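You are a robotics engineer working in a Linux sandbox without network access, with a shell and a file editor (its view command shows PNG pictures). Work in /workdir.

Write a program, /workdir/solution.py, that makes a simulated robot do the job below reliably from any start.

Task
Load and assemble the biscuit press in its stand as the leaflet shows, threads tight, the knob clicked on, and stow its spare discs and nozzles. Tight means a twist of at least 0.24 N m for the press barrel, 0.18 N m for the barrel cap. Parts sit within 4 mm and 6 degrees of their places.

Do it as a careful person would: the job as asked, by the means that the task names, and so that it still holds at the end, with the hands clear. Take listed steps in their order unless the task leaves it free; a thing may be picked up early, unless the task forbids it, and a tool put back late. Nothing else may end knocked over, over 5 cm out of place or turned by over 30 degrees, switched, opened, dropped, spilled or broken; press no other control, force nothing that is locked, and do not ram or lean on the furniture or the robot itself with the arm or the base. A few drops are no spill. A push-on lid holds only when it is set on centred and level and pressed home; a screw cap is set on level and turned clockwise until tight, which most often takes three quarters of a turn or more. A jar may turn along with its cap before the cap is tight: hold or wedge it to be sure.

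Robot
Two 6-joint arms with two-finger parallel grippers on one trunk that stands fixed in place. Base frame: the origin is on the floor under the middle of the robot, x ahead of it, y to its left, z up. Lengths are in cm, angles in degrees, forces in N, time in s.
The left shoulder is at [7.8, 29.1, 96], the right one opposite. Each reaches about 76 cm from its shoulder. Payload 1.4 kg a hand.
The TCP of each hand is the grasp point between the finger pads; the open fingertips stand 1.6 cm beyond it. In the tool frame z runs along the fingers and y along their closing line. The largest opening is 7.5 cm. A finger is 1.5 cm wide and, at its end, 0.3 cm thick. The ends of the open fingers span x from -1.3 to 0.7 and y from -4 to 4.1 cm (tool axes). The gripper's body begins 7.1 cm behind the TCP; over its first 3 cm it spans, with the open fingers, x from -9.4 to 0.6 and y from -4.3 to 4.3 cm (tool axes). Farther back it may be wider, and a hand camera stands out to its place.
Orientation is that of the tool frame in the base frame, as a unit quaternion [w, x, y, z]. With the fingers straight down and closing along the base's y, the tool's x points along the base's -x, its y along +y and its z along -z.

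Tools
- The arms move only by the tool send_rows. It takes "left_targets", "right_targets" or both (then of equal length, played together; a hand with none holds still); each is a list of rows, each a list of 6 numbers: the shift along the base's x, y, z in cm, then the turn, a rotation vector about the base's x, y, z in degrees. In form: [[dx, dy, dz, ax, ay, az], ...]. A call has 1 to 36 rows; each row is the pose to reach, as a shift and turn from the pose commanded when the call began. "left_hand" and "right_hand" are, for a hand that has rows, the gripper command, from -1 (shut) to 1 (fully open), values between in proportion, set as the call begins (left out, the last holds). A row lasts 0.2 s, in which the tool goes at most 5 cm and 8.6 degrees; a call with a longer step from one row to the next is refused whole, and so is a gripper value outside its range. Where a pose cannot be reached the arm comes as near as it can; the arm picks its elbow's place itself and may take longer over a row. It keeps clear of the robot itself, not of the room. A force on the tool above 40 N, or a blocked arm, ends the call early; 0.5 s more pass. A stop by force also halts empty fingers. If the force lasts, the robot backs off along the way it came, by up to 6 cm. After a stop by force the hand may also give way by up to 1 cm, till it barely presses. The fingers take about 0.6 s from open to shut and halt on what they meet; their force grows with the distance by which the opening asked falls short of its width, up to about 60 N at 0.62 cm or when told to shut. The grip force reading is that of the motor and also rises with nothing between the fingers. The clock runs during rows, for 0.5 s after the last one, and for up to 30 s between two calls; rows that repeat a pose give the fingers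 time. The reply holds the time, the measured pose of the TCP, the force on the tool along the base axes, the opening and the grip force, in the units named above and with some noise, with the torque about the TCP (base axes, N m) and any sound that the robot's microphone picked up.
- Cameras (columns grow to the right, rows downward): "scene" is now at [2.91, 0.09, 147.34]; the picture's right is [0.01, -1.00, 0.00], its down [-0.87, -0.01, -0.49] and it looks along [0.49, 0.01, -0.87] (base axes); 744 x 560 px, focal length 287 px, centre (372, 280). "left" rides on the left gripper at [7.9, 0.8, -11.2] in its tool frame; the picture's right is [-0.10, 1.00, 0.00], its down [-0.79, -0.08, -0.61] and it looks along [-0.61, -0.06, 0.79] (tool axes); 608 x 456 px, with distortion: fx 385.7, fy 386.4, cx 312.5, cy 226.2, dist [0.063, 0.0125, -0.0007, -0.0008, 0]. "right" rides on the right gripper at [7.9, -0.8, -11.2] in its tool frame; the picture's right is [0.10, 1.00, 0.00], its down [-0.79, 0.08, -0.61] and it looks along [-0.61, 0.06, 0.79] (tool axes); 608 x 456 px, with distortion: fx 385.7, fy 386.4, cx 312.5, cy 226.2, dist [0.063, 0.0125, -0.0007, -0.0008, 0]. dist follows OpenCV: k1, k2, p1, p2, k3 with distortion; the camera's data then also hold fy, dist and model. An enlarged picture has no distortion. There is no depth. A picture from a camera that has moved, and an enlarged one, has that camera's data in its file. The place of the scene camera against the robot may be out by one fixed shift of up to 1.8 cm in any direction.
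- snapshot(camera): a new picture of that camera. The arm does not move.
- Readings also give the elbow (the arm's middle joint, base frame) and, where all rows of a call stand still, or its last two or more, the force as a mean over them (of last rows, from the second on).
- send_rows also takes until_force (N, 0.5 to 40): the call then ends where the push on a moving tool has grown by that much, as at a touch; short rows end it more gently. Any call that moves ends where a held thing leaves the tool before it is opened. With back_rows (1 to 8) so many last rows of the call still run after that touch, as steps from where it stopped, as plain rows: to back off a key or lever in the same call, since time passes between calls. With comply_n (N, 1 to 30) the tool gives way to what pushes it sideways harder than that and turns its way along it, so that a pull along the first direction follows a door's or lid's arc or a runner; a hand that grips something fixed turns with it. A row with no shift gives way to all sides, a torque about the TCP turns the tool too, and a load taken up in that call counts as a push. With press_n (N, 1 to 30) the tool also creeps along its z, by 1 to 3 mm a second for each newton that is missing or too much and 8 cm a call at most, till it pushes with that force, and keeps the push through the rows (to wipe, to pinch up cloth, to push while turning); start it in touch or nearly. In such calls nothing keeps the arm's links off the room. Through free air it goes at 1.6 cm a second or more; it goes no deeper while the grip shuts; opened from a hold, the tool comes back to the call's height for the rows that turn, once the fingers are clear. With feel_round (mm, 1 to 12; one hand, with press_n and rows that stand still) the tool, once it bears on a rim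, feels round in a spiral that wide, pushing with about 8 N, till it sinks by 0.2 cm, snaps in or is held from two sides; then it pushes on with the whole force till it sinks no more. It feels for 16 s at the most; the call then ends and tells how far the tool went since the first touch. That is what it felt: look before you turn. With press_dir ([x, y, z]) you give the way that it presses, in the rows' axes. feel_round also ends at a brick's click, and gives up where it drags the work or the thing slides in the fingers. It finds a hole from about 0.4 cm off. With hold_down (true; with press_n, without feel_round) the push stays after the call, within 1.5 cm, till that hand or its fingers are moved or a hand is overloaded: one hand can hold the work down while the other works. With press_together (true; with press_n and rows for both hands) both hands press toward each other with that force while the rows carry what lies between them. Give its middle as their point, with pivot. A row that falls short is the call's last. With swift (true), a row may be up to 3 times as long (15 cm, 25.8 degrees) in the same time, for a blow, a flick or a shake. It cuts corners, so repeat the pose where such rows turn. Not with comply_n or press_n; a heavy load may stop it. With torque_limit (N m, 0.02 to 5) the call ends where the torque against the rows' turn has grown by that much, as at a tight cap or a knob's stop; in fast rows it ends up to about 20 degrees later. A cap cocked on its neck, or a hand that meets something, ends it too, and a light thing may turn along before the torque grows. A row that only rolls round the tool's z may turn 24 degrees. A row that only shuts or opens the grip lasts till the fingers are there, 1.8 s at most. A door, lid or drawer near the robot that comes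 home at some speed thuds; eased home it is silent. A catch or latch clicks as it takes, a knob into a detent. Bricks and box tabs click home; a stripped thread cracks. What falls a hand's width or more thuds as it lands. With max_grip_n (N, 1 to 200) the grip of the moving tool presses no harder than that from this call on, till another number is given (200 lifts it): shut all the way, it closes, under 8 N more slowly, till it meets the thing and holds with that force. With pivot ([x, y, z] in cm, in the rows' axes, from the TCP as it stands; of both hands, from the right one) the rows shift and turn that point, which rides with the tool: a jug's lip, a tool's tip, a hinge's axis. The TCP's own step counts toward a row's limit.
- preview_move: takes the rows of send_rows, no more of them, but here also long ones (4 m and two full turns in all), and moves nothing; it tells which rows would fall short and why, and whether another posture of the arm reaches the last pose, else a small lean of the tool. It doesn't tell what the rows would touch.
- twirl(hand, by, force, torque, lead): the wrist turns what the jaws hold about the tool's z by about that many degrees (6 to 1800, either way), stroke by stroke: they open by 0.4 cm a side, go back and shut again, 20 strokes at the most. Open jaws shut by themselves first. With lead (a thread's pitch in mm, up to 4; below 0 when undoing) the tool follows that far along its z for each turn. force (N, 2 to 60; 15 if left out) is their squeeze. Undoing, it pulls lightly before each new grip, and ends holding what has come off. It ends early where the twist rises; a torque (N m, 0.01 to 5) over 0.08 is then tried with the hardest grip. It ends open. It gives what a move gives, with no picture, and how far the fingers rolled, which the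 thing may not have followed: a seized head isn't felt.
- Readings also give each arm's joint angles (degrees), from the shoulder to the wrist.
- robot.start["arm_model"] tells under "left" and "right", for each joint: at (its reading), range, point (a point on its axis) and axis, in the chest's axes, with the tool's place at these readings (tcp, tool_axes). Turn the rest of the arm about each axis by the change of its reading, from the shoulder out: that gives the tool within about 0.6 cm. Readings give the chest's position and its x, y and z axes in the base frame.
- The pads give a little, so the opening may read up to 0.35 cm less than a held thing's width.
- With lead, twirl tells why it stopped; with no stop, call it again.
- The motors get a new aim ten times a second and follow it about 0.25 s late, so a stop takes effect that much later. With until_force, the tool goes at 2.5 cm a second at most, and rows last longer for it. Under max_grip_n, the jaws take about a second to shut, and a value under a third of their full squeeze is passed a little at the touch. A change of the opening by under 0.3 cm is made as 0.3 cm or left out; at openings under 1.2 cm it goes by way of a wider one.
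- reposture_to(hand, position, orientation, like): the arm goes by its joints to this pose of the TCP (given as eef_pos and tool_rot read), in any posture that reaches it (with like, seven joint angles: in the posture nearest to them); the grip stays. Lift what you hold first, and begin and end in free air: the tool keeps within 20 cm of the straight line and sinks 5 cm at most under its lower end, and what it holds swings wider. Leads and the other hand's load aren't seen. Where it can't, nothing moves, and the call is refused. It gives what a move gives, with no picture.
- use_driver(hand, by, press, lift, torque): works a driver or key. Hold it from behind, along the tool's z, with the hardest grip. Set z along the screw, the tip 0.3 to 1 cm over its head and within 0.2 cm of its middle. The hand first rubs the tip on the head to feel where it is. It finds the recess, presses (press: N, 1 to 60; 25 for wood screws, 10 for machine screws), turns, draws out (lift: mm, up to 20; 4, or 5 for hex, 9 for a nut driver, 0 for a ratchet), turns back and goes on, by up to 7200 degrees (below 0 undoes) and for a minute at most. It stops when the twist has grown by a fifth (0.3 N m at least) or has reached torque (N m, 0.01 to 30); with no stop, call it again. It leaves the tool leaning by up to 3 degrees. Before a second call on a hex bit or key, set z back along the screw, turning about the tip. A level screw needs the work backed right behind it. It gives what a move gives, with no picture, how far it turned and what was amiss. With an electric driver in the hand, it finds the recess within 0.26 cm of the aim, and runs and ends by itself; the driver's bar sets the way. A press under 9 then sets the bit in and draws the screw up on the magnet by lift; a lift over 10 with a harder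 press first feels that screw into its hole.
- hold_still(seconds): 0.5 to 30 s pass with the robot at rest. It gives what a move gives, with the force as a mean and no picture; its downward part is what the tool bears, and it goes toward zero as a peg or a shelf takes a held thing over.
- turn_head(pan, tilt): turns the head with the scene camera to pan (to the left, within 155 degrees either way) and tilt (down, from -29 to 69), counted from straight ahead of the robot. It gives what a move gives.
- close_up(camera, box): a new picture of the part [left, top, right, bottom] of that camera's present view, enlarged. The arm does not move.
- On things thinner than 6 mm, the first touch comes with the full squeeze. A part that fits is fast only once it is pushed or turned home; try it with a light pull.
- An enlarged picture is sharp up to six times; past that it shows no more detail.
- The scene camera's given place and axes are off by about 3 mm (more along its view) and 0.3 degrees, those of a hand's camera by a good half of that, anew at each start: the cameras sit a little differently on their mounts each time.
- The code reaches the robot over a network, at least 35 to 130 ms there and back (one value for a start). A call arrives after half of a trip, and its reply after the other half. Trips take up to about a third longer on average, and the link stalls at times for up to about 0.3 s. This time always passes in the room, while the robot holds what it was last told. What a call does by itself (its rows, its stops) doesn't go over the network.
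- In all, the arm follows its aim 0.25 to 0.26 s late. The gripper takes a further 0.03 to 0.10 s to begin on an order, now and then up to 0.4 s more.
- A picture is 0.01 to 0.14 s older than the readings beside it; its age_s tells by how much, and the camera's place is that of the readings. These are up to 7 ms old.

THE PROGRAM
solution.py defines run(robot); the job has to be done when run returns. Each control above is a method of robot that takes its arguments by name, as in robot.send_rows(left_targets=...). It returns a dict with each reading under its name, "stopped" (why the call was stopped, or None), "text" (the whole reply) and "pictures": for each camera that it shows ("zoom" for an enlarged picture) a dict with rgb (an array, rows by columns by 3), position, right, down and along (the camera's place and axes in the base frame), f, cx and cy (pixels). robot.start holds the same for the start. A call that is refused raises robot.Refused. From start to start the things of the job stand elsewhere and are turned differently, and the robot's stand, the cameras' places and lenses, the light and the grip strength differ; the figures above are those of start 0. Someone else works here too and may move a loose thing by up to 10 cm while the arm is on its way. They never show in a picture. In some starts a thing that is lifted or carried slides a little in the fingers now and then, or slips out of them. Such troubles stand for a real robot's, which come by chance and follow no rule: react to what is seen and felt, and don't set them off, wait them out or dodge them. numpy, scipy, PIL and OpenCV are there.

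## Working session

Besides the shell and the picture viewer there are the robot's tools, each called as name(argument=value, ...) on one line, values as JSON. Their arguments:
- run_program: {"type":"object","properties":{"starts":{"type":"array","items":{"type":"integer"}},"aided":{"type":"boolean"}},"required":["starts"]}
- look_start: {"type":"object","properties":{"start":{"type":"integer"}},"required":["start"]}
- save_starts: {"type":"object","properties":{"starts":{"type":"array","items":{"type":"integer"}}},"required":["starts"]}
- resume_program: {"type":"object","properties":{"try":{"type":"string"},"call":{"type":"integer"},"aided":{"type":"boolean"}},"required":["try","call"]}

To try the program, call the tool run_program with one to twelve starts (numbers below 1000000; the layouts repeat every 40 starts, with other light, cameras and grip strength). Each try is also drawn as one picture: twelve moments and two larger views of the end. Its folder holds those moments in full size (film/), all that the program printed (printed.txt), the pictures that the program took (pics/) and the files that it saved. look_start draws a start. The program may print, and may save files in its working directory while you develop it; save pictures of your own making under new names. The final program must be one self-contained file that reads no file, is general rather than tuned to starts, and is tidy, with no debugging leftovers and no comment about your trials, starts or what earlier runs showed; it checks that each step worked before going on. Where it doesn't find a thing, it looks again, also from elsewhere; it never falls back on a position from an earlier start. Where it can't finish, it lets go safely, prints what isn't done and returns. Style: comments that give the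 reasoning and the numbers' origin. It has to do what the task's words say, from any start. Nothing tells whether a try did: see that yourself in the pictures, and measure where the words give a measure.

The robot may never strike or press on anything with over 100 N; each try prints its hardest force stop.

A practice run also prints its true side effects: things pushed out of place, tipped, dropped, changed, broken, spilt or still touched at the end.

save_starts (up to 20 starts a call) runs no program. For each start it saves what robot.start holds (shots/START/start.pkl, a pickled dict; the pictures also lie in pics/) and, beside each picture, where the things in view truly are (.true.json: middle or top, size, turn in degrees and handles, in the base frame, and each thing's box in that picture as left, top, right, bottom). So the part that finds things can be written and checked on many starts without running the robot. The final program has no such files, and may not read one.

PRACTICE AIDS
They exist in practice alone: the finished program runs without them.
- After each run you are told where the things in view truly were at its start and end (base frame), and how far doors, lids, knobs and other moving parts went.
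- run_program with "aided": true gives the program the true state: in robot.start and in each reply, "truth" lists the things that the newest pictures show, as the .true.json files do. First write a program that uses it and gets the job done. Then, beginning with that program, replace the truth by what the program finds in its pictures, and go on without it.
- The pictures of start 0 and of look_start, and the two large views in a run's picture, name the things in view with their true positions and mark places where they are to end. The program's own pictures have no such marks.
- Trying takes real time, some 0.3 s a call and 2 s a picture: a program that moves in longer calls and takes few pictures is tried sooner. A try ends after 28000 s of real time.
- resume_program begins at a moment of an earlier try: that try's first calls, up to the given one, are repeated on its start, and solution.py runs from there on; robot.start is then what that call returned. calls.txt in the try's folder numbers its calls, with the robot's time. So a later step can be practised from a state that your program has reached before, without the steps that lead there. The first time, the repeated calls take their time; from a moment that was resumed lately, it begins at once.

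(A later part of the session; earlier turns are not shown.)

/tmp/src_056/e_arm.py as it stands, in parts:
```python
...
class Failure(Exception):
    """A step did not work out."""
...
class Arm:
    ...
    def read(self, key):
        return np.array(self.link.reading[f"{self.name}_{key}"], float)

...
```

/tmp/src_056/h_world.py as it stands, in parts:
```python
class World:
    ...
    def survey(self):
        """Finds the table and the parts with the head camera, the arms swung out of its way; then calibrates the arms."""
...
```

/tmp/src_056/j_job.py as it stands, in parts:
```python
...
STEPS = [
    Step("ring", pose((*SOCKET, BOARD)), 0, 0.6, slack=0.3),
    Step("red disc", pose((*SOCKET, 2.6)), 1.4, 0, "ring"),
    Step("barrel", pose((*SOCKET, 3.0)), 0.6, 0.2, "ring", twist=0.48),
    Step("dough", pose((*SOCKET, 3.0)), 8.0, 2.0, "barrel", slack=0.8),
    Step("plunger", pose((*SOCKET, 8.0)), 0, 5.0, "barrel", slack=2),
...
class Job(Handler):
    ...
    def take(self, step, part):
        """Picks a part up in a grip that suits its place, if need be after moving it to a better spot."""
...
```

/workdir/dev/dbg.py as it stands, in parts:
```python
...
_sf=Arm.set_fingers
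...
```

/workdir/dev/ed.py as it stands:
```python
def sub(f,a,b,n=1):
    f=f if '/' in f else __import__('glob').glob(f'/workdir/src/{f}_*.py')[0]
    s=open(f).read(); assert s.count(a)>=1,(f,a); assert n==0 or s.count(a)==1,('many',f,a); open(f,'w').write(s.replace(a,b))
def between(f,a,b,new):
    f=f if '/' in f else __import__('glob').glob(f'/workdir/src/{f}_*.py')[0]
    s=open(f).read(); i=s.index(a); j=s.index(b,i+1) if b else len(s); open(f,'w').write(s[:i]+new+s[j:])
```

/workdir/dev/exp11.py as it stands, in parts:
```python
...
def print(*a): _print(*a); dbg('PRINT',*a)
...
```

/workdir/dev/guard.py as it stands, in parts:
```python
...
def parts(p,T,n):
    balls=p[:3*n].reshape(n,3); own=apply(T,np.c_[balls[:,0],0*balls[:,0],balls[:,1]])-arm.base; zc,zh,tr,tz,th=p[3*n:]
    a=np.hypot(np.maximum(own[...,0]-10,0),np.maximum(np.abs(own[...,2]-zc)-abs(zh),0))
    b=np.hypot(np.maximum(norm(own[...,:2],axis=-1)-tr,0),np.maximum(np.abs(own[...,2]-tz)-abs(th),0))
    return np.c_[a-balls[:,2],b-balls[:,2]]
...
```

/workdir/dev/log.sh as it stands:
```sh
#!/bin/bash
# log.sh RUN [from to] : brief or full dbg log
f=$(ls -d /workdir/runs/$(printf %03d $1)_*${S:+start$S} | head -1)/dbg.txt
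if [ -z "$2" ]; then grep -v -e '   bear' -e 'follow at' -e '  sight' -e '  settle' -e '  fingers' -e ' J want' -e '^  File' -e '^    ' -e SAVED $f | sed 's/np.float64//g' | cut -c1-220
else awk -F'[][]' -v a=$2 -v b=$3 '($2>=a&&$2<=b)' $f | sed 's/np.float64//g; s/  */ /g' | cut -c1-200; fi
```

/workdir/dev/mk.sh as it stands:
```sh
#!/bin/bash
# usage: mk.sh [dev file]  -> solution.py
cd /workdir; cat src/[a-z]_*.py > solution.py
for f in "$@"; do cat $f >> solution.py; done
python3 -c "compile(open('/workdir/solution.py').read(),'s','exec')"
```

run_program(starts=[38,17,22,7,20,33], aided=true)

```text
start 38: the program ran to its end; ended at 2018 s after 899 calls; force stops 0; side effects: none; picture: runs/056_start38/film.png
truly, at the start (base frame, cm): press stand middle [54.3, -6.8, 74.9], turned -79.0 degrees; six-sided end ring middle [38.3, -8.5, 73.8], turned 123.0 degrees; pattern disc middle [46.4, -27.2, 75.4], turned -98.0 degrees; pattern disc middle [47.4, -34.8, 76.4], turned -98.0 degrees; pattern disc middle [43.0, -34.1, 76.4], turned -98.0 degrees; chilled dough roll middle [39.1, 1.4, 75.9], turned 90.0 degrees; plunger middle [45.4, 29.5, 77.6], turned 105.0 degrees; piping nozzle middle [59.4, -26.6, 74.9], turned 31.0 degrees; piping nozzle middle [35.9, -17.1, 74.9], turned -16.0 degrees; press barrel middle [50.3, 11.9, 75.3], turned -146.0 degrees; barrel cap middle [37.6, 26.3, 73.7], turned 137.0 degrees; plunger knob middle [59.3, 26.6, 74.4], turned -168.0 degrees; saucer middle [39.1, 1.4, 73.6], turned 90.0 degrees; drying block middle [45.8, -31.0, 74.4], turned -98.0 degrees; pineapple biscuit middle [37.4, 43.6, 74.5], turned -70.0 degrees; pineapple biscuit middle [43.2, 43.6, 74.5], turned 170.0 degrees
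truly, at the end (base frame, cm): press stand middle [54.3, -6.7, 74.9], turned -80.0 degrees; six-sided end ring middle [53.3, -1.0, 76.0], turned 157.0 degrees; pattern disc middle [53.4, -1.1, 75.8], turned -133.0 degrees; pattern disc middle [47.4, -34.8, 76.4], turned -98.0 degrees; pattern disc middle [43.0, -34.1, 76.4], turned -98.0 degrees; chilled dough roll middle [53.2, -1.1, 78.5], turned 39.0 degrees; plunger middle [54.7, -0.8, 85.8], turned -163.0 degrees; piping nozzle middle [59.4, -26.6, 74.9], turned 31.0 degrees; piping nozzle middle [35.9, -17.1, 74.9], turned -16.0 degrees; press barrel middle [53.3, -1.0, 81.0], turned 22.0 degrees; barrel cap middle [54.8, -0.8, 86.7], turned -51.0 degrees; plunger knob middle [59.3, 26.6, 74.4], turned -168.0 degrees; pineapple biscuit middle [37.4, 49.5, 74.5], turned -110.0 degrees; pineapple biscuit middle [37.4, 43.6, 74.5], turned -70.0 degrees; pineapple biscuit middle [37.4, 55.4, 74.5], turned -150.0 degrees; biscuit sheet middle [40.3, 49.5, 73.4], turned -90.0 degrees
At the cap: the left arm was stopped: stopped in row 7 (left hand): the held thing left the tool; the commanded pose is now the measured one.
At the cap: the fingers did not close on the cap.
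At the cap: the fingers did not close on the cap.
At the cap: the fingers did not close on the cap.
At the cap: the cap is not where it was.
At the cap: the cap does not take its thread.
Not done: cap, knob, blue disc, yellow disc, first nozzle, second nozzle.

start 17: the program ran to its end; ended at 1298 s after 658 calls; force stops 0; side effects: none; picture: runs/056_start17/film.png
truly, at the start (base frame, cm): press stand middle [46.7, 4.6, 74.9], turned -86.0 degrees; six-sided end ring middle [33.2, 21.9, 73.8], turned -89.0 degrees; pattern disc middle [40.2, -22.9, 76.4], turned -122.0 degrees; pattern disc middle [36.5, -20.6, 76.4], turned -122.0 degrees; chilled dough roll middle [31.9, 11.3, 75.9], turned 78.0 degrees; plunger middle [48.1, 40.4, 77.6], turned 128.0 degrees; piping nozzle middle [32.6, 1.3, 74.9], turned -123.0 degrees; piping nozzle middle [55.3, -1.0, 74.9], turned -13.0 degrees; press barrel middle [50.9, 30.1, 75.3], turned 11.0 degrees; barrel cap middle [33.0, 31.3, 73.7], turned 120.0 degrees; plunger knob middle [43.4, 20.7, 74.4], turned -95.0 degrees; saucer middle [31.9, 11.3, 73.6], turned 78.0 degrees; drying block middle [40.3, -18.8, 74.4], turned -122.0 degrees; pineapple biscuit middle [38.2, 53.6, 74.5], turned 170.0 degrees; pineapple biscuit middle [32.3, 53.6, 74.5], turned -70.0 degrees; leaflet middle [67.9, 4.0, 86.3], turned -90.0 degrees
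truly, at the end (base frame, cm): press stand middle [46.8, 4.6, 74.9], turned -87.0 degrees; six-sided end ring middle [46.3, 10.4, 76.0], turned -86.0 degrees; pattern disc middle [46.4, 10.4, 75.8], turned -56.0 degrees; pattern disc middle [44.6, 2.1, 77.4], turned -88.0 degrees; pattern disc middle [49.2, 2.3, 77.4], turned -85.0 degrees; chilled dough roll middle [46.3, 10.3, 78.5], turned 104.0 degrees; plunger middle [46.3, 10.4, 85.6], turned 94.0 degrees; piping nozzle middle [44.9, -3.8, 77.1], turned -149.0 degrees; piping nozzle middle [49.6, -3.6, 77.1], turned -10.0 degrees; press barrel middle [46.3, 10.4, 81.0], turned -132.0 degrees; barrel cap middle [46.3, 10.4, 85.8], turned 155.0 degrees; plunger knob middle [46.3, 10.4, 90.5], turned -157.0 degrees; pineapple biscuit middle [32.3, 53.6, 74.5], turned -70.0 degrees; pineapple biscuit middle [32.3, 59.5, 74.5], turned -110.0 degrees; pineapple biscuit middle [38.2, 53.6, 74.5], turned 170.0 degrees; biscuit sheet middle [35.3, 59.5, 73.4], turned -90.0 degrees
At the knob: the left arm was stopped: stopped in row 9 (left hand): the held thing left the tool; the commanded pose is now the measured one.
The press is assembled.

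start 22: the program ran to its end; ended at 1663 s after 846 calls; force stops 0; side effects: none; picture: runs/056_start22/film.png
truly, at the start (base frame, cm): press stand middle [49.0, -7.3, 74.9], turned -77.0 degrees; six-sided end ring middle [66.8, 21.7, 73.8], turned 72.0 degrees; pattern disc middle [51.9, -24.2, 75.4], turned -100.0 degrees; pattern disc middle [52.6, -31.8, 76.4], turned -100.0 degrees; pattern disc middle [48.3, -31.0, 76.4], turned -100.0 degrees; chilled dough roll middle [35.6, 8.5, 75.9], turned 79.0 degrees; plunger middle [44.8, 25.1, 77.6], turned 97.0 degrees; piping nozzle middle [33.9, -32.9, 74.9], turned -75.0 degrees; piping nozzle middle [33.9, -3.1, 74.9], turned 101.0 degrees; press barrel middle [49.8, 10.5, 75.3], turned -30.0 degrees; barrel cap middle [34.5, 19.8, 73.7], turned 52.0 degrees; plunger knob middle [34.0, 30.7, 74.4], turned 125.0 degrees; saucer middle [35.6, 8.5, 73.6], turned 79.0 degrees; drying block middle [51.2, -27.9, 74.4], turned -100.0 degrees; leaflet middle [68.5, -7.6, 86.3], turned -89.0 degrees; pineapple biscuit middle [32.4, 43.6, 74.5], turned -70.0 degrees
truly, at the end (base frame, cm): press stand middle [49.0, -7.3, 74.9], turned -78.0 degrees; six-sided end ring middle [47.7, -1.6, 76.0], turned 42.0 degrees; pattern disc middle [47.8, -1.6, 75.8], turned -70.0 degrees; pattern disc middle [47.3, -10.0, 77.4], turned -79.0 degrees; pattern disc middle [51.8, -9.3, 77.4], turned -76.0 degrees; chilled dough roll middle [47.7, -1.6, 78.5], turned 42.0 degrees; plunger middle [47.7, -1.5, 85.6], turned 44.0 degrees; piping nozzle middle [53.2, -14.9, 77.1], turned -112.0 degrees; piping nozzle middle [48.4, -15.9, 77.1], turned 82.0 degrees; press barrel middle [47.7,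 -1.6, 81.0], turned 75.0 degrees; barrel cap middle [47.7, -1.6, 85.8], turned -4.0 degrees; plunger knob middle [47.7, -1.5, 90.5], turned 42.0 degrees; pineapple biscuit middle [32.4, 43.6, 74.5], turned -70.0 degrees; pineapple biscuit middle [32.4, 49.5, 74.5], turned -110.0 degrees; pineapple biscuit middle [32.4, 55.4, 74.5], turned -150.0 degrees; biscuit sheet middle [35.3, 49.5, 73.4], turned -90.0 degrees
At the knob: the knob is not seen in its place.
The press is assembled.

start 7: the program ran to its end; ended at 1003 s after 461 calls; force stops 0; side effects: press dough broken; picture: runs/056_start7/film.png
truly, at the start (base frame, cm): press stand middle [49.6, 3.5, 74.9], turned -91.0 degrees; six-sided end ring middle [55.8, 27.7, 73.8], turned 41.0 degrees; pattern disc middle [50.8, -16.9, 75.4], turned -81.0 degrees; chilled dough roll middle [35.9, 13.0, 75.9], turned 89.0 degrees; plunger middle [36.9, 31.5, 77.6], turned -122.0 degrees; piping nozzle middle [36.1, 3.4, 74.9], turned 84.0 degrees; piping nozzle middle [36.7, -26.3, 74.9], turned 90.0 degrees; press barrel middle [39.6, 22.4, 75.3], turned 15.0 degrees; barrel cap middle [49.1, 39.6, 73.7], turned -122.0 degrees; plunger knob middle [39.7, 44.5, 74.4], turned 19.0 degrees; drying block middle [51.4, -20.7, 74.4], turned -81.0 degrees; saucer middle [35.9, 13.0, 73.6], turned 89.0 degrees; leaflet middle [67.7, -2.8, 86.3], turned -91.0 degrees; pineapple biscuit middle [37.4, 53.6, 74.5], turned -70.0 degrees; pineapple biscuit middle [43.2, 53.6, 74.5], turned 170.0 degrees
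truly, at the end (base frame, cm): press stand middle [49.6, 3.5, 74.9], turned -91.0 degrees; six-sided end ring middle [49.8, 9.3, 76.0], turned 26.0 degrees; pattern disc middle [49.7, 9.3, 75.8], turned -145.0 degrees; pattern disc middle [53.9, -23.8, 76.4], turned -81.0 degrees; pattern disc middle [49.6, -24.5, 76.4], turned -81.0 degrees; chilled dough roll middle [36.6, 13.0, 75.9], turned 85.0 degrees; plunger middle [36.9, 31.5, 77.6], turned -122.0 degrees; piping nozzle middle [36.1, 3.4, 74.9], turned 84.0 degrees; piping nozzle middle [36.7, -26.3, 74.9], turned 90.0 degrees; press barrel middle [49.8, 9.3, 81.0], turned -160.0 degrees; barrel cap middle [49.1, 39.6, 73.7], turned -122.0 degrees; plunger knob middle [39.7, 44.5, 74.4], turned 19.0 degrees; pineapple biscuit middle [37.4, 53.6, 74.5], turned -70.0 degrees; pineapple biscuit middle [37.4, 59.5, 74.5], turned -110.0 degrees; pineapple biscuit middle [43.2, 53.6, 74.5], turned 170.0 degrees; biscuit sheet middle [40.3, 59.5, 73.4], turned -90.0 degrees
At the dough: the left arm was stopped: stopped in row 5 (left hand): the held thing left the tool; the commanded pose is now the measured one.
At the dough: the left arm was stopped: stopped in row 5 (left hand): the held thing left the tool; the commanded pose is now the measured one.
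At the dough: the fingers did not close on the dough.
At the dough: the fingers did not close on the dough.
At the dough: the fingers did not close on the dough.
At the dough: the fingers did not close on the dough.
Not done: dough, plunger, cap, knob, blue disc, yellow disc, first nozzle, second nozzle.

start 20: the program ran to its end; ended at 1315 s after 700 calls; force stops 0; side effects: none; picture: runs/056_start20/film.png
truly, at the start (base frame, cm): press stand middle [49.2, 4.1, 74.9], turned -85.0 degrees; six-sided end ring middle [31.2, 21.5, 73.8], turned -81.0 degrees; pattern disc middle [41.6, -17.0, 75.4], turned -107.0 degrees; pattern disc middle [41.4, -24.6, 76.4], turned -107.0 degrees; pattern disc middle [37.2, -23.3, 76.4], turned -107.0 degrees; chilled dough roll middle [34.3, 10.7, 75.9], turned 121.0 degrees; plunger middle [36.1, 42.4, 77.6], turned -115.0 degrees; piping nozzle middle [52.7, -16.0, 74.9], turned -12.0 degrees; piping nozzle middle [29.4, -10.1, 74.9], turned 122.0 degrees; press barrel middle [57.8, 37.4, 75.3], turned 163.0 degrees; barrel cap middle [46.4, 33.5, 73.7], turned -42.0 degrees; plunger knob middle [46.5, 25.4, 74.4], turned -133.0 degrees; saucer middle [34.3, 10.7, 73.6], turned 121.0 degrees; drying block middle [40.4, -20.6, 74.4], turned -107.0 degrees; pineapple biscuit middle [32.3, 53.6, 74.5], turned -70.0 degrees; pineapple biscuit middle [38.2, 53.6, 74.5], turned 170.0 degrees
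truly, at the end (base frame, cm): press stand middle [49.3, 4.2, 74.9], turned -85.0 degrees; six-sided end ring middle [48.8, 9.9, 76.0], turned -147.0 degrees; pattern disc middle [48.8, 10.0, 75.8], turned -40.0 degrees; pattern disc middle [47.2, 1.6, 77.4], turned -88.0 degrees; pattern disc middle [52.1, 1.7, 77.4], turned -90.0 degrees; chilled dough roll middle [49.0, 9.9, 78.5], turned 108.0 degrees; plunger middle [48.9, 10.0, 85.6], turned -148.0 degrees; piping nozzle middle [52.5, -3.9, 77.1], turned -18.0 degrees; piping nozzle middle [47.6, -4.4, 77.1], turned 88.0 degrees; press barrel middle [48.8, 9.9, 81.0], turned -162.0 degrees; barrel cap middle [48.8, 9.9, 85.8], turned -91.0 degrees; plunger knob middle [48.9, 10.0, 90.5], turned -146.0 degrees; pineapple biscuit middle [32.3, 53.6, 74.5], turned -70.0 degrees; pineapple biscuit middle [32.3, 59.5, 74.5], turned -110.0 degrees; pineapple biscuit middle [38.2, 53.6, 74.5], turned 170.0 degrees; biscuit sheet middle [35.3, 59.5, 73.4], turned -90.0 degrees
At the ring: the fingers did not close on the ring.
The press is assembled.

start 33: the program ran to its end; ended at 762 s after 419 calls; force stops 0; side effects: press dough broken; picture: runs/056_start33/film.png
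truly, at the start (base frame, cm): press stand middle [36.9, 2.5, 74.9], turned -80.0 degrees; six-sided end ring middle [20.9, 34.7, 73.8], turned 132.0 degrees; pattern disc middle [37.2, -13.9, 75.4], turned -85.0 degrees; pattern disc middle [40.0, -20.9, 76.4], turned -85.0 degrees; pattern disc middle [35.6, -21.3, 76.4], turned -85.0 degrees; chilled dough roll middle [23.5, 14.1, 75.9], turned 104.0 degrees; plunger middle [37.6, 26.5, 77.6], turned -166.0 degrees; piping nozzle middle [32.1, 18.6, 74.9], turned -116.0 degrees; piping nozzle middle [29.8, -16.2, 74.9], turned -169.0 degrees; press barrel middle [43.4, 40.0, 75.3], turned -61.0 degrees; barrel cap middle [41.0, 18.9, 73.7], turned -179.0 degrees; plunger knob middle [57.0, 30.5, 74.4], turned -160.0 degrees; saucer middle [23.5, 14.1, 73.6], turned 104.0 degrees; drying block middle [37.6, -17.6, 74.4], turned -85.0 degrees; pineapple biscuit middle [28.2, 53.6, 74.5], turned 170.0 degrees; pineapple biscuit middle [22.3, 53.6, 74.5], turned -70.0 degrees
truly, at the end (base frame, cm): press stand middle [36.9, 2.4, 74.9], turned -80.0 degrees; six-sided end ring middle [36.0, 8.1, 76.0], turned 37.0 degrees; pattern disc middle [36.0, 8.0, 75.8], turned -36.0 degrees; pattern disc middle [40.0, -20.9, 76.4], turned -85.0 degrees; pattern disc middle [35.6, -21.3, 76.4], turned -85.0 degrees; chilled dough roll middle [24.5, 14.6, 75.9], turned 101.0 degrees; plunger middle [37.6, 26.5, 77.6], turned -166.0 degrees; piping nozzle middle [32.1, 18.6, 74.9], turned -116.0 degrees; piping nozzle middle [29.8, -16.2, 74.9], turned -169.0 degrees; press barrel middle [36.0, 8.1, 81.0], turned -54.0 degrees; barrel cap middle [41.0, 18.9, 73.7], turned -179.0 degrees; plunger knob middle [57.0,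 30.5, 74.4], turned -160.0 degrees; pineapple biscuit middle [22.3, 53.6, 74.5], turned -70.0 degrees; pineapple biscuit middle [28.2, 53.6, 74.5], turned 170.0 degrees; pineapple biscuit middle [22.3, 59.5, 74.5], turned -110.0 degrees; pineapple biscuit middle [28.2, 59.5, 74.5], turned 130.0 degrees
At the red disc: the red disc is not seen in its place.
At the barrel: the barrel is not where it was.
At the barrel: the left hand does not get where it should.
At the dough: the left arm was stopped: stopped in row 7 (left hand): the held thing left the tool; the commanded pose is now the measured one.
At the dough: the fingers did not close on the dough.
At the dough: the fingers did not close on the dough.
At the dough: the fingers did not close on the dough.
At the dough: the fingers did not close on the dough.
At the dough: the fingers did not close on the dough.
Not done: dough, plunger, cap, knob, blue disc, yellow disc, first nozzle, second nozzle.
```

```bash
cd /workdir && for s in 7 33 17 22 20 38; do echo == $s; grep -n -E "fingers 2.7|held thing left|fingers (3\.[5-9]|4\.[0-9])[0-9]* ->" runs/056_start$s/dbg.txt | sed 's/\["left joints.*//' | cut -c1-140 | head -14; done
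```

```text
== 7
184:[243] TEXT send_rows stopped in row 5 (left hand): the held thing left the tool; the commanded pose is now the measured one 
185:[244] PRINT At the dough: the left arm was stopped: stopped in row 5 (left hand): the held thing left the tool; the commanded pose is no
186:[246]   fingers 4.18 -> 4.19 0.1
194:[265] TEXT send_rows stopped in row 5 (left hand): the held thing left the tool; the commanded pose is now the measured one 
195:[266] PRINT At the dough: the left arm was stopped: stopped in row 5 (left hand): the held thing left the tool; the commanded pose is no
205:[308]   fingers 2.7 -> 2.7 0.2
215:[357]   fingers 2.7 -> 2.65 1.0
225:[406]   fingers 2.7 -> 2.73 0.0
235:[453]   fingers 2.7 -> 2.7 0.0
== 33
246:[310] TEXT send_rows stopped in row 7 (left hand): the held thing left the tool; the commanded pose is now the measured one 
247:[311] PRINT At the dough: the left arm was stopped: stopped in row 7 (left hand): the held thing left the tool; the commanded pose is no
255:[331]   fingers 2.7 -> 2.81 0.1
264:[351]   fingers 2.7 -> 2.7 0.8
273:[371]   fingers 2.7 -> 2.81 0.0
282:[391]   fingers 2.7 -> 2.81 0.0
291:[411]   fingers 2.7 -> 2.81 0.1
== 17
209:[250]   fingers 2.7 -> 2.83 6.3
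230:[265]   fingers 4.3 -> 4.32 0.0
381:[444] TEXT send_rows stopped in row 9 (left hand): the held thing left the tool; the commanded pose is now the measured one 
382:[445] PRINT At the knob: the left arm was stopped: stopped in row 9 (left hand): the held thing left the tool; the commanded pose is now
420:[490]   fingers 4.4 -> 4.46 0.2
525:[597]   fingers 4.5 -> 4.54 0.1
558:[627]   fingers 4.5 -> 4.51 0.1
== 22
214:[291]   fingers 2.7 -> 2.89 4.9
234:[317]   fingers 4.3 -> 4.29 0.1
452:[594]   fingers 4.4 -> 4.45 0.0
509:[668]   fingers 4.4 -> 4.46 0.1
610:[778]   fingers 4.5 -> 4.54 0.0
644:[812]   fingers 4.5 -> 4.46 0.0
== 20
199:[260]   fingers 2.7 -> 2.83 5.7
221:[279]   fingers 4.3 -> 4.31 0.0
407:[515]   fingers 4.4 -> 4.45 0.0
513:[622]   fingers 4.5 -> 4.54 0.0
544:[653]   fingers 4.5 -> 4.51 0.2
== 38
238:[315]   fingers 2.7 -> 2.86 5.9
259:[338]   fingers 4.3 -> 4.24 0.1
310:[405] TEXT send_rows stopped in row 7 (left hand): the held thing left the tool; the commanded pose is now the measured one 
311:[406] PRINT At the cap: the left arm was stopped: stopped in row 7 (left hand): the held thing left the tool; the commanded pose is now 
```

```bash
cd /workdir && cat > dev/exp21.py <<'E'

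def run(robot):
    w=W[0]=_Job(robot); w.survey(); part=w.parts['dough']; step=STEPS[3]
    def sf2(self,o,force=200):
        if o!=part.shut: return _sf(self,o,force)
        for order,cap,n in ((2.7,2,6),(2.7,3,10),(2.7,4,10),(2.7,5,10),(2.7,6,10),(2.7,7,10)):
            out=[]
            for k in range(n):
                _sf(self,4.2+0.05*k,200); t=self.link.reading['t']
                try: _sf(self,order,cap)
                except Stopped as e: print(order,cap,' '.join(out),'STOP',self.opening,str(e)[25:50]); raise
                out.append(f"{self.opening:.2f}/{float(self.read('finger_force')):.1f}/{self.link.reading['t']-t:.1f}")
            print(order,cap,' '.join(out))
        raise Failure('end')
    Arm.set_fingers=sf2
    try: w.take(step,part)
    except Failure: pass
E
dev/mk.sh dev/dbg.py dev/exp11.py dev/exp21.py
```

```text
(no output)
```

run_program(starts=[7,33,6], aided=true)

```text
start 7: the program ran to its end; ended at 79 s after 36 calls; force stops 0; side effects: press dough is still touched; picture: runs/057_start7/film.png
truly, at the start (base frame, cm): press stand middle [49.6, 3.5, 74.9], turned -91.0 degrees; six-sided end ring middle [55.8, 27.7, 73.8], turned 41.0 degrees; pattern disc middle [50.8, -16.9, 75.4], turned -81.0 degrees; chilled dough roll middle [35.9, 13.0, 75.9], turned 89.0 degrees; plunger middle [36.9, 31.5, 77.6], turned -122.0 degrees; piping nozzle middle [36.1, 3.4, 74.9], turned 84.0 degrees; piping nozzle middle [36.7, -26.3, 74.9], turned 90.0 degrees; press barrel middle [39.6, 22.4, 75.3], turned 15.0 degrees; barrel cap middle [49.1, 39.6, 73.7], turned -122.0 degrees; plunger knob middle [39.7, 44.5, 74.4], turned 19.0 degrees; drying block middle [51.4, -20.7, 74.4], turned -81.0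 degrees; saucer middle [35.9, 13.0, 73.6], turned 89.0 degrees; leaflet middle [67.7, -2.8, 86.3], turned -91.0 degrees; pineapple biscuit middle [37.4, 53.6, 74.5], turned -70.0 degrees; pineapple biscuit middle [43.2, 53.6, 74.5], turned 170.0 degrees
truly, at the end (base frame, cm): press stand middle [49.6, 3.5, 74.9], turned -91.0 degrees; six-sided end ring middle [55.8, 27.7, 73.8], turned 41.0 degrees; pattern disc middle [50.8, -16.9, 75.4], turned -81.0 degrees; pattern disc middle [53.9, -23.8, 76.4], turned -81.0 degrees; pattern disc middle [49.6, -24.5, 76.4], turned -81.0 degrees; chilled dough roll middle [36.0, 13.0, 75.9], turned 87.0 degrees; plunger middle [36.9, 31.5, 77.6], turned -122.0 degrees; piping nozzle middle [36.1, 3.4, 74.9], turned 84.0 degrees; piping nozzle middle [36.7, -26.3, 74.9], turned 90.0 degrees; press barrel middle [39.6, 22.4, 75.3], turned 15.0 degrees; barrel cap middle [49.1, 39.6, 73.7], turned -122.0 degrees; plunger knob middle [39.7, 44.5, 74.4], turned 19.0 degrees; saucer middle [35.9, 13.0, 73.6], turned 89.0 degrees; leaflet middle [67.7, -2.8, 86.3], turned -91.0 degrees; drying block middle [51.4, -20.7, 74.4], turned -81.0 degrees; pineapple biscuit middle [37.4, 53.6, 74.5], turned -70.0 degrees
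2.7 2 2.96/3.3/2.6 3.04/2.7/2.6 2.99/2.6/2.6 STOP 2.6  stopped in row 7 (left h

start 33: the program ran to its end; ended at 262 s after 124 calls; force stops 0; side effects: press dough broken; press dough is still touched; picture: runs/057_start33/film.png
truly, at the start (base frame, cm): press stand middle [36.9, 2.5, 74.9], turned -80.0 degrees; six-sided end ring middle [20.9, 34.7, 73.8], turned 132.0 degrees; pattern disc middle [37.2, -13.9, 75.4], turned -85.0 degrees; pattern disc middle [40.0, -20.9, 76.4], turned -85.0 degrees; pattern disc middle [35.6, -21.3, 76.4], turned -85.0 degrees; chilled dough roll middle [23.5, 14.1, 75.9], turned 104.0 degrees; plunger middle [37.6, 26.5, 77.6], turned -166.0 degrees; piping nozzle middle [32.1, 18.6, 74.9], turned -116.0 degrees; piping nozzle middle [29.8, -16.2, 74.9], turned -169.0 degrees; press barrel middle [43.4, 40.0, 75.3], turned -61.0 degrees; barrel cap middle [41.0, 18.9, 73.7], turned -179.0 degrees; plunger knob middle [57.0, 30.5, 74.4], turned -160.0 degrees; saucer middle [23.5, 14.1, 73.6], turned 104.0 degrees; drying block middle [37.6, -17.6, 74.4], turned -85.0 degrees; pineapple biscuit middle [28.2, 53.6, 74.5], turned 170.0 degrees; pineapple biscuit middle [22.3, 53.6, 74.5], turned -70.0 degrees
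truly, at the end (base frame, cm): press stand middle [36.9, 2.5, 74.9], turned -80.0 degrees; six-sided end ring middle [20.9, 34.7, 73.8], turned 132.0 degrees; pattern disc middle [37.2, -13.9, 75.4], turned -85.0 degrees; pattern disc middle [40.0, -20.9, 76.4], turned -85.0 degrees; pattern disc middle [35.6, -21.3, 76.4], turned -85.0 degrees; chilled dough roll middle [23.4, 14.2, 75.9], turned 97.0 degrees; plunger middle [37.6, 26.5, 77.6], turned -166.0 degrees; piping nozzle middle [32.1, 18.6, 74.9], turned -116.0 degrees; piping nozzle middle [29.8, -16.2, 74.9], turned -169.0 degrees; press barrel middle [43.4, 40.0, 75.3], turned -61.0 degrees; barrel cap middle [41.0, 18.9, 73.7], turned -179.0 degrees; plunger knob middle [57.0, 30.5, 74.4], turned -160.0 degrees; saucer middle [23.5, 14.1, 73.6], turned 104.0 degrees; leaflet middle [57.9, 4.3, 86.3], turned -90.0 degrees; drying block middle [37.6, -17.6, 74.4], turned -85.0 degrees
2.7 2 2.81/5.6/2.6 2.81/5.9/2.6 3.00/2.9/2.5 2.89/4.4/2.6 3.08/2.9/2.6 3.19/0.9/2.7
2.7 3 2.93/4.0/2.6 3.00/3.2/2.4 2.96/3.5/2.6 2.89/4.5/2.7 2.89/4.1/2.6 2.89/3.9/2.8 2.89/3.6/2.7 3.00/3.0/2.6 2.96/2.9/2.8 3.04/2.7/2.7
2.7 4 2.93/4.1/2.6 2.93/3.6/2.6 2.81/5.5/2.8 2.85/5.1/2.5 2.85/5.1/2.6 2.89/4.8/2.8 2.89/4.1/2.8 2.96/3.6/2.8 2.81/4.9/2.9 2.81/5.1/3.0
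2.7 5 2.93/3.9/2.6 2.81/5.4/2.7 2.89/4.5/2.6 2.85/5.2/2.8 2.85/4.7/2.7 2.89/5.1/2.7 2.89/4.2/2.8 2.81/5.9/3.0 2.81/5.8/3.0 2.85/4.3/2.9
2.7 6 2.89/4.4/2.6 2.81/5.8/2.8 2.81/5.4/2.8 2.85/4.2/2.7 2.85/5.0/3.2 2.89/4.3/2.8 2.77/5.8/2.6 2.85/4.6/2.9 2.77/6.8/2.8 2.85/4.4/3.0
2.7 7 2.77/5.4/2.5 STOP 2.58  stopped in row 7 (left h

start 6: the program ran to its end; ended at 189 s after 88 calls; force stops 0; side effects: press dough is still touched; picture: runs/057_start6/film.png
truly, at the start (base frame, cm): press stand middle [49.6, 11.9, 74.9], turned -92.0 degrees; six-sided end ring middle [41.5, 34.6, 73.8], turned 179.0 degrees; pattern disc middle [43.9, -3.7, 75.4], turned -90.0 degrees; pattern disc middle [45.9, -11.0, 76.4], turned -90.0 degrees; pattern disc middle [41.5, -11.0, 76.4], turned -90.0 degrees; chilled dough roll middle [32.5, 8.6, 75.9], turned 115.0 degrees; plunger middle [31.6, 42.1, 77.6], turned -155.0 degrees; piping nozzle middle [49.6, -17.3, 74.9], turned -178.0 degrees; piping nozzle middle [54.1, -22.0, 74.9], turned -37.0 degrees; press barrel middle [41.0, 45.8, 75.3], turned 105.0 degrees; barrel cap middle [50.5, 33.2, 73.7], turned -45.0 degrees; plunger knob middle [59.3, 38.9, 74.4], turned -77.0 degrees; saucer middle [32.5, 8.6, 73.6], turned 115.0 degrees; pineapple biscuit middle [32.4, 58.6, 74.5], turned -70.0 degrees; pineapple biscuit middle [38.2, 58.6, 74.5], turned 170.0 degrees; drying block middle [43.8, -7.5, 74.4], turned -90.0 degrees
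truly, at the end (base frame, cm): press stand middle [49.6, 11.9, 74.9], turned -92.0 degrees; six-sided end ring middle [41.5, 34.6, 73.8], turned 179.0 degrees; pattern disc middle [43.9, -3.7, 75.4], turned -90.0 degrees; pattern disc middle [45.9, -11.0, 76.4], turned -90.0 degrees; pattern disc middle [41.5, -11.0, 76.4], turned -90.0 degrees; chilled dough roll middle [32.7, 8.5, 75.9], turned 122.0 degrees; plunger middle [31.6, 42.1, 77.6], turned -155.0 degrees; piping nozzle middle [49.6, -17.3, 74.9], turned -178.0 degrees; piping nozzle middle [54.1, -22.0, 74.9], turned -37.0 degrees; press barrel middle [41.0, 45.8, 75.3], turned 105.0 degrees; barrel cap middle [50.5, 33.2, 73.7], turned -45.0 degrees; plunger knob middle [59.3, 38.9, 74.4], turned -77.0 degrees; saucer middle [32.5, 8.6, 73.6], turned 115.0 degrees; drying block middle [43.8, -7.5, 74.4], turned -90.0 degrees; leaflet middle [66.9, 4.8, 86.3], turned -88.0 degrees
2.7 2 3.07/2.1/2.6 2.85/4.8/2.7 2.85/5.2/2.7 3.04/2.9/2.7 3.07/2.7/2.7 3.22/1.9/2.9
2.7 3 2.91/4.0/2.6 2.91/4.0/2.6 2.98/3.2/2.6 2.73/6.0/2.7 2.82/4.6/2.8 2.85/4.2/2.9 2.91/3.3/2.9 2.91/3.4/2.9 2.94/3.2/2.9 2.82/5.3/3.0
2.7 4 2.91/3.9/2.7 2.76/5.9/2.7 2.76/6.0/2.7 2.79/5.2/2.9 2.82/4.9/2.8 2.82/4.9/2.8 2.79/5.7/3.1 2.94/3.1/3.0 2.73/5.8/2.9 2.79/5.5/3.1
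2.7 5  STOP 2.6  stopped in row 7 (left h
```

```bash
cd /workdir && python3 - <<'E'
exec(open('/workdir/dev/ed.py').read())
f='/workdir/dev/exp21.py'
sub(f,"((2.7,2,6),(2.7,3,10),(2.7,4,10),(2.7,5,10),(2.7,6,10),(2.7,7,10))","((2.85,5,20),(2.85,7,20),(2.8,5,20),(2.8,7,20))")
sub(f,"4.2+0.05*k","4.0+0.02*k")
sub(f,"""except Stopped as e: print(order,cap,' '.join(out),'STOP',self.opening,str(e)[25:50]); raise""","except Stopped as e: out.append('STOP')")
sub(f,"/{self.link.reading['t']-t:.1f}","")
E
dev/mk.sh dev/dbg.py dev/exp11.py dev/exp21.py
```

```text
(no output)
```

run_program(starts=[7,33], aided=true)

```text
start 7: the program ran to its end; ended at 390 s after 207 calls; force stops 0; side effects: press dough broken; picture: runs/058_start7/film.png
truly, at the start (base frame, cm): press stand middle [49.6, 3.5, 74.9], turned -91.0 degrees; six-sided end ring middle [55.8, 27.7, 73.8], turned 41.0 degrees; pattern disc middle [50.8, -16.9, 75.4], turned -81.0 degrees; chilled dough roll middle [35.9, 13.0, 75.9], turned 89.0 degrees; plunger middle [36.9, 31.5, 77.6], turned -122.0 degrees; piping nozzle middle [36.1, 3.4, 74.9], turned 84.0 degrees; piping nozzle middle [36.7, -26.3, 74.9], turned 90.0 degrees; press barrel middle [39.6, 22.4, 75.3], turned 15.0 degrees; barrel cap middle [49.1, 39.6, 73.7], turned -122.0 degrees; plunger knob middle [39.7, 44.5, 74.4], turned 19.0 degrees; drying block middle [51.4, -20.7, 74.4], turned -81.0 degrees; saucer middle [35.9, 13.0, 73.6], turned 89.0 degrees; leaflet middle [67.7, -2.8, 86.3], turned -91.0 degrees; pineapple biscuit middle [37.4, 53.6, 74.5], turned -70.0 degrees; pineapple biscuit middle [43.2, 53.6, 74.5], turned 170.0 degrees
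truly, at the end (base frame, cm): press stand middle [49.6, 3.5, 74.9], turned -91.0 degrees; six-sided end ring middle [55.8, 27.7, 73.8], turned 41.0 degrees; pattern disc middle [50.8, -16.9, 75.4], turned -81.0 degrees; pattern disc middle [53.9, -23.8, 76.4], turned -81.0 degrees; pattern disc middle [49.6, -24.5, 76.4], turned -81.0 degrees; chilled dough roll middle [36.0, 13.1, 75.9], turned 86.0 degrees; plunger middle [36.9, 31.5, 77.6], turned -122.0 degrees; piping nozzle middle [36.1, 3.4, 74.9], turned 84.0 degrees; piping nozzle middle [36.7, -26.3, 74.9], turned 90.0 degrees; press barrel middle [39.6, 22.4, 75.3], turned 15.0 degrees; barrel cap middle [49.1, 39.6, 73.7], turned -122.0 degrees; plunger knob middle [39.7, 44.5, 74.4], turned 19.0 degrees; saucer middle [35.9, 13.0, 73.6], turned 89.0 degrees; leaflet middle [67.7, -2.8, 86.3], turned -91.0 degrees; drying block middle [51.4, -20.7, 74.4], turned -81.0 degrees; pineapple biscuit middle [37.4, 53.6, 74.5], turned -70.0 degrees
2.85 5 STOP 2.78/6.3 STOP 2.81/5.9 STOP 2.86/5.1 2.89/4.2 STOP 2.86/5.3 STOP 2.83/5.5 2.86/4.9 STOP 2.78/6.4 STOP 2.78/6.5 2.91/4.5 STOP 2.78/6.7 STOP 2.78/6.6 2.91/3.9 STOP 2.78/6.5 STOP 2.86/4.7 STOP 2.78/6.9 STOP 2.81/5.3 STOP 2.89/0.1 2.89/0.0 2.81/0.3
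2.85 7 2.86/0.3 2.86/0.1 2.76/0.6 2.78/0.2 2.78/0.3 2.78/0.6 2.89/0.0 2.89/0.0 2.89/0.1 3.02/0.0 2.78/0.2 2.96/0.1 2.78/0.7 2.76/0.8 2.94/0.1 2.94/0.1 2.76/0.6 2.78/0.8 2.86/0.1 2.78/0.7
2.8 5 2.70/1.0 2.70/0.9 2.73/0.8 2.73/0.9 2.83/0.5 2.89/0.1 2.78/0.4 2.89/0.0 2.89/0.1 2.89/0.1 2.70/0.9 2.73/0.8 2.91/0.1 2.91/0.1 2.73/0.6 2.73/0.4 2.76/0.6 2.76/0.3 2.78/0.6 2.78/0.6
2.8 7 2.68/1.3 2.81/0.2 2.70/0.7 2.73/1.0 2.83/0.6 2.83/0.8 2.81/0.0 2.81/0.1 2.81/0.0 2.73/0.1 2.91/0.0 2.78/0.3 2.96/0.0 2.96/0.1 2.96/0.1 2.96/0.1 2.78/0.2 2.78/0.6 2.78/0.3 2.89/0.0

start 33: the program ran to its end; ended at 387 s after 197 calls; force stops 0; side effects: press dough broken; press dough is still touched; picture: runs/058_start33/film.png
truly, at the start (base frame, cm): press stand middle [36.9, 2.5, 74.9], turned -80.0 degrees; six-sided end ring middle [20.9, 34.7, 73.8], turned 132.0 degrees; pattern disc middle [37.2, -13.9, 75.4], turned -85.0 degrees; pattern disc middle [40.0, -20.9, 76.4], turned -85.0 degrees; pattern disc middle [35.6, -21.3, 76.4], turned -85.0 degrees; chilled dough roll middle [23.5, 14.1, 75.9], turned 104.0 degrees; plunger middle [37.6, 26.5, 77.6], turned -166.0 degrees; piping nozzle middle [32.1, 18.6, 74.9], turned -116.0 degrees; piping nozzle middle [29.8, -16.2, 74.9], turned -169.0 degrees; press barrel middle [43.4, 40.0, 75.3], turned -61.0 degrees; barrel cap middle [41.0, 18.9, 73.7], turned -179.0 degrees; plunger knob middle [57.0, 30.5, 74.4], turned -160.0 degrees; saucer middle [23.5, 14.1, 73.6], turned 104.0 degrees; drying block middle [37.6, -17.6, 74.4], turned -85.0 degrees; pineapple biscuit middle [28.2, 53.6, 74.5], turned 170.0 degrees; pineapple biscuit middle [22.3, 53.6, 74.5], turned -70.0 degrees
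truly, at the end (base frame, cm): press stand middle [36.9, 2.5, 74.9], turned -80.0 degrees; six-sided end ring middle [20.9, 34.7, 73.8], turned 132.0 degrees; pattern disc middle [37.2, -13.9, 75.4], turned -85.0 degrees; pattern disc middle [40.0, -20.9, 76.4], turned -85.0 degrees; pattern disc middle [35.6, -21.3, 76.4], turned -85.0 degrees; chilled dough roll middle [23.5, 14.3, 75.9], turned 97.0 degrees; plunger middle [37.6, 26.5, 77.6], turned -166.0 degrees; piping nozzle middle [32.1, 18.6, 74.9], turned -116.0 degrees; piping nozzle middle [29.8, -16.2, 74.9], turned -169.0 degrees; press barrel middle [43.4, 40.0, 75.3], turned -61.0 degrees; barrel cap middle [41.0, 18.9, 73.7], turned -179.0 degrees; plunger knob middle [57.0, 30.5, 74.4], turned -160.0 degrees; saucer middle [23.5, 14.2, 73.6], turned 104.0 degrees; leaflet middle [57.9, 4.3, 86.3], turned -90.0 degrees; drying block middle [37.6, -17.6, 74.4], turned -85.0 degrees
2.85 5 3.00/3.4 STOP 2.85/5.2 STOP 2.85/6.0 STOP 2.85/5.8 STOP 2.85/5.7 2.93/3.5 2.96/3.7 2.96/3.9 2.96/3.6 2.96/3.8 2.96/3.1 2.96/4.1 STOP 2.85/5.5 2.96/3.9 STOP 2.81/5.8 2.89/4.3 STOP 2.85/4.2 2.89/4.2 2.93/4.2 STOP 2.89/4.8
2.85 7 STOP 2.81/0.1 3.00/0.0 2.81/0.6 2.81/0.1 2.74/0.2 2.85/0.1 2.85/0.1 2.96/0.1 2.85/0.9 2.96/0.0 2.89/0.0 2.96/0.1 2.81/1.3 3.00/0.1 2.81/0.5 2.81/0.1 2.74/0.7 2.74/0.5 2.77/0.7 2.77/0.6
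2.8 5 2.77/0.7 2.77/0.6 2.89/0.1 2.77/0.5 2.89/0.1 2.77/0.0 2.81/0.5 2.89/0.1 2.74/0.7 2.74/1.5 2.74/0.3 2.93/0.1 2.74/0.7 2.66/0.7 2.77/0.4 2.70/0.8 2.70/0.7 2.81/1.1 2.89/0.1 2.93/0.0
2.8 7 2.74/1.1 2.74/0.9 2.74/0.5 2.85/0.0 2.77/0.4 2.89/0.0 2.77/0.4 2.70/0.6 2.74/0.9 2.74/0.3 2.93/0.1 2.93/0.1 2.74/0.7 2.96/0.0 2.77/0.4 2.77/0.3 2.96/0.1 2.77/0.1 2.77/1.2 2.81/0.6
```

```bash
cd /workdir && S=38 dev/log.sh 56 385 440 | cut -c1-190
```

```text
[385] fingers 1.6 -> 1.57 0.0
[388] sight stand True sc 0.73 0.73/0.73 col 0.90 seen 161 cam [ 0.07 0.09 -0.19 0.03 -0.27 0.06] body [-0.04 -0.04 0. 0. 0. 0.14]
[388] sight plunger True sc 0.88 0.88/0.87 col 0.92 seen 13 cam [-0.02 -0. 0.01 0.01 0. 0.01] body [ 0.12 -0.02 -0.21 0.54 0.52 -0. ]
[388] seated? plunger (array([ 0.19, -0.09, -0.21]), (0.8)) 
[388] DONE plunger t=759 lunger[53.4, -1.1, 85.6]y36t0 r knob[59.3, 26.6, 74.4]y-168t0
[388] SAVED plunger
[390] find_missing [] 0.0s
[391] fingers 7.4 -> 7.39 0.1
[393] sight cap True sc 0.76 0.76/0.75 col 0.97 seen 30 cam [ 0.02 0. 0.07 0.06 -0.03 -0. ] body [-0.51 -0.2 -0. -0.03 0.03 -0.37]
[395] sight cap True sc 0.81 0.81/0.81 col 0.97 seen 30 cam [ 0.01 0.02 -0.03 0.01 -0.58 -0.02] body [ 0. 0.07 -0. 0.02 0.4 2.82]
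[399] settle 4 calls, miss [ 0.13 -0.03 0.07] [-0.02 -0.18 0.1 ]
[401] sight cap True sc 0.54 0.54/0.54 col 0.81 seen 31 cam [ 0.01 0.04 0.02 -0.04 -0.26 -0.01] body [-0.07 -0.06 -0. 0.06 0.25 -0.35]
[402] settle 1 calls, miss [-0.08 0.03 0.05] [ 0.24 0.66 -0.11]
[403] fingers 0.0 -> 5.29 25.4
[404] take ('left', (5.2), 'tilt', (38.0)) 0.5s
[405] TEXT send_rows stopped in row 7 (left hand): the held thing left the tool; the commanded pose is now the measured one ["left joints allow a turn about the tool's z of: [200.0, -40.0]",
[406] PRINT At the cap: the left arm was stopped: stopped in row 7 (left hand): the held thing left the tool; the commanded pose is now the measured one.
[414] fallen cap 6s [((0.07), (0.08), [48.1, 1.1, 88.2], 84), ((0.03), (0.04), [48.9, 2.9, 88.0], 98), ((0.02), (0.03), [49.3, 2.4, 88.1], 91)]
[414] fallen cap 5s [((0.8), (0.8), [39.0, 22.8, 74.4], 180), ((0.8), (0.8), [39.0, 22.8, 74.4], 0), ((0.71), (0.71), [38.3, 22.4, 76.1], 139)]
[414] fallen cap 7s [((0.08), (0.09), [72.1, -39.8, 76.6], 118), ((0.08), (0.09), [67.7, -39.8, 76.6], 119), ((0.06), (0.15), [65.8, -16.7, 76.7], 91)]
[414] fallen cap 6s [((0.81), (0.81), [39.0, 22.8, 74.5], 0), ((0.81), (0.81), [39.0, 22.8, 74.5], 180), ((0.73), (0.73), [38.5, 22.5, 75.7], 39)]
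[414] look_round {'stand': [54, -6, 76], 'drying': [46, -30, 75], 'saucer': [39, 2, 74], 'cap': [39, 23, 74], 'knob': [59, 27, 75], 'blue d': [43, -34, 77], 'yellow': [47, -34, 77], 'first '
[415] sight stand False sc 0.00 0.00/0.00 col 0.60 seen 0 cam [0. 0. 0. 0. 0. 0.] body [0. 0. 0. 0. 0. 0.]
[417] fingers 7.5 -> 7.43 0.3
[418] sight stand True sc 0.69 0.69/0.69 col 0.88 seen 135 cam [-0.09 -0.08 -0.14 0.3 -0.22 -0.1 ] body [ 0.03 0.02 0. -0. 0. -0. ]
[418] sight plunger True sc 0.83 0.83/0.83 col 0.92 seen 14 cam [-0.02 0. 0.01 0.01 0.01 0.01] body [ 0.14 -0.06 -0.16 0.35 0.28 0. ]
[418] seated? plunger (array([ 0.17, -0.11, -0.16]), (0.4)) 
[422] fallen cap 14s [((0.75), (0.75), [38.5, 22.8, 74.2], 180), ((0.75), (0.75), [38.5, 22.8, 74.2], 0), ((0.7), (0.7), [38.5, 22.7, 74.5], 152)]
[424] sight cap True sc 0.76 0.76/0.76 col 0.97 seen 29 cam [ 0. 0.02 0. 0.01 -0. -0. ] body [ 0.01 -0.13 -0.02 -0.16 0.3 -0.05]
[426] sight cap True sc 0.76 0.76/0.75 col 0.97 seen 30 cam [-0.01 -0.01 -0. -0.01 0. 0. ] body [0.05 0.08 0.01 0.17 0.24 0.1 ]
[426] SEEK cap [[39.0, 19.0, 76.0], [39.0, 23.0, 74.0]] -> ([38.6, 22.7, 74.4], 'tilt', 180, 'hd', -19) 14s el cap[39.1, 22.0, 73.7]y133t0
[426] SAVED seek
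[426] find_missing [] 13.9s
[427] fingers 7.4 -> 7.43 0.0
[429] sight cap True sc 0.73 0.73/0.73 col 0.98 seen 20 cam [ 0.01 -0. -0.07 -0.01 0.01 0.01] body [ 0.04 -0.18 0.01 -0.05 0.08 0.14]
[430] settle 1 calls, miss [-0.06 0.12 -0.02] [-0.1 0.16 -0.14]
[432] sight cap True sc 0.69 0.69/0.69 col 0.98 seen 20 cam [-0. 0.03 0.02 0.02 -0.03 -0.01] body [-0.03 -0.08 -0. -0.76 0.74 0.48]
[434] settle 2 calls, miss [-0.02 -0.01 0.11] [ 0.02 -0.05 -0.02]
[435] fingers 0.0 -> 5.19 26.1
[438] sight_load cap True sc 0.68 0.68/0.72 col 0.91 seen 18 cam [-0. 0. 0. -0. 0. 0.] body [ 0.01 -0.04 -0.06 1.06 0.02 -0.3 ]
[440] settle 2 calls, miss [ 0.11 -0.06 0.05] [-0.52 0.24 -0.03]
```

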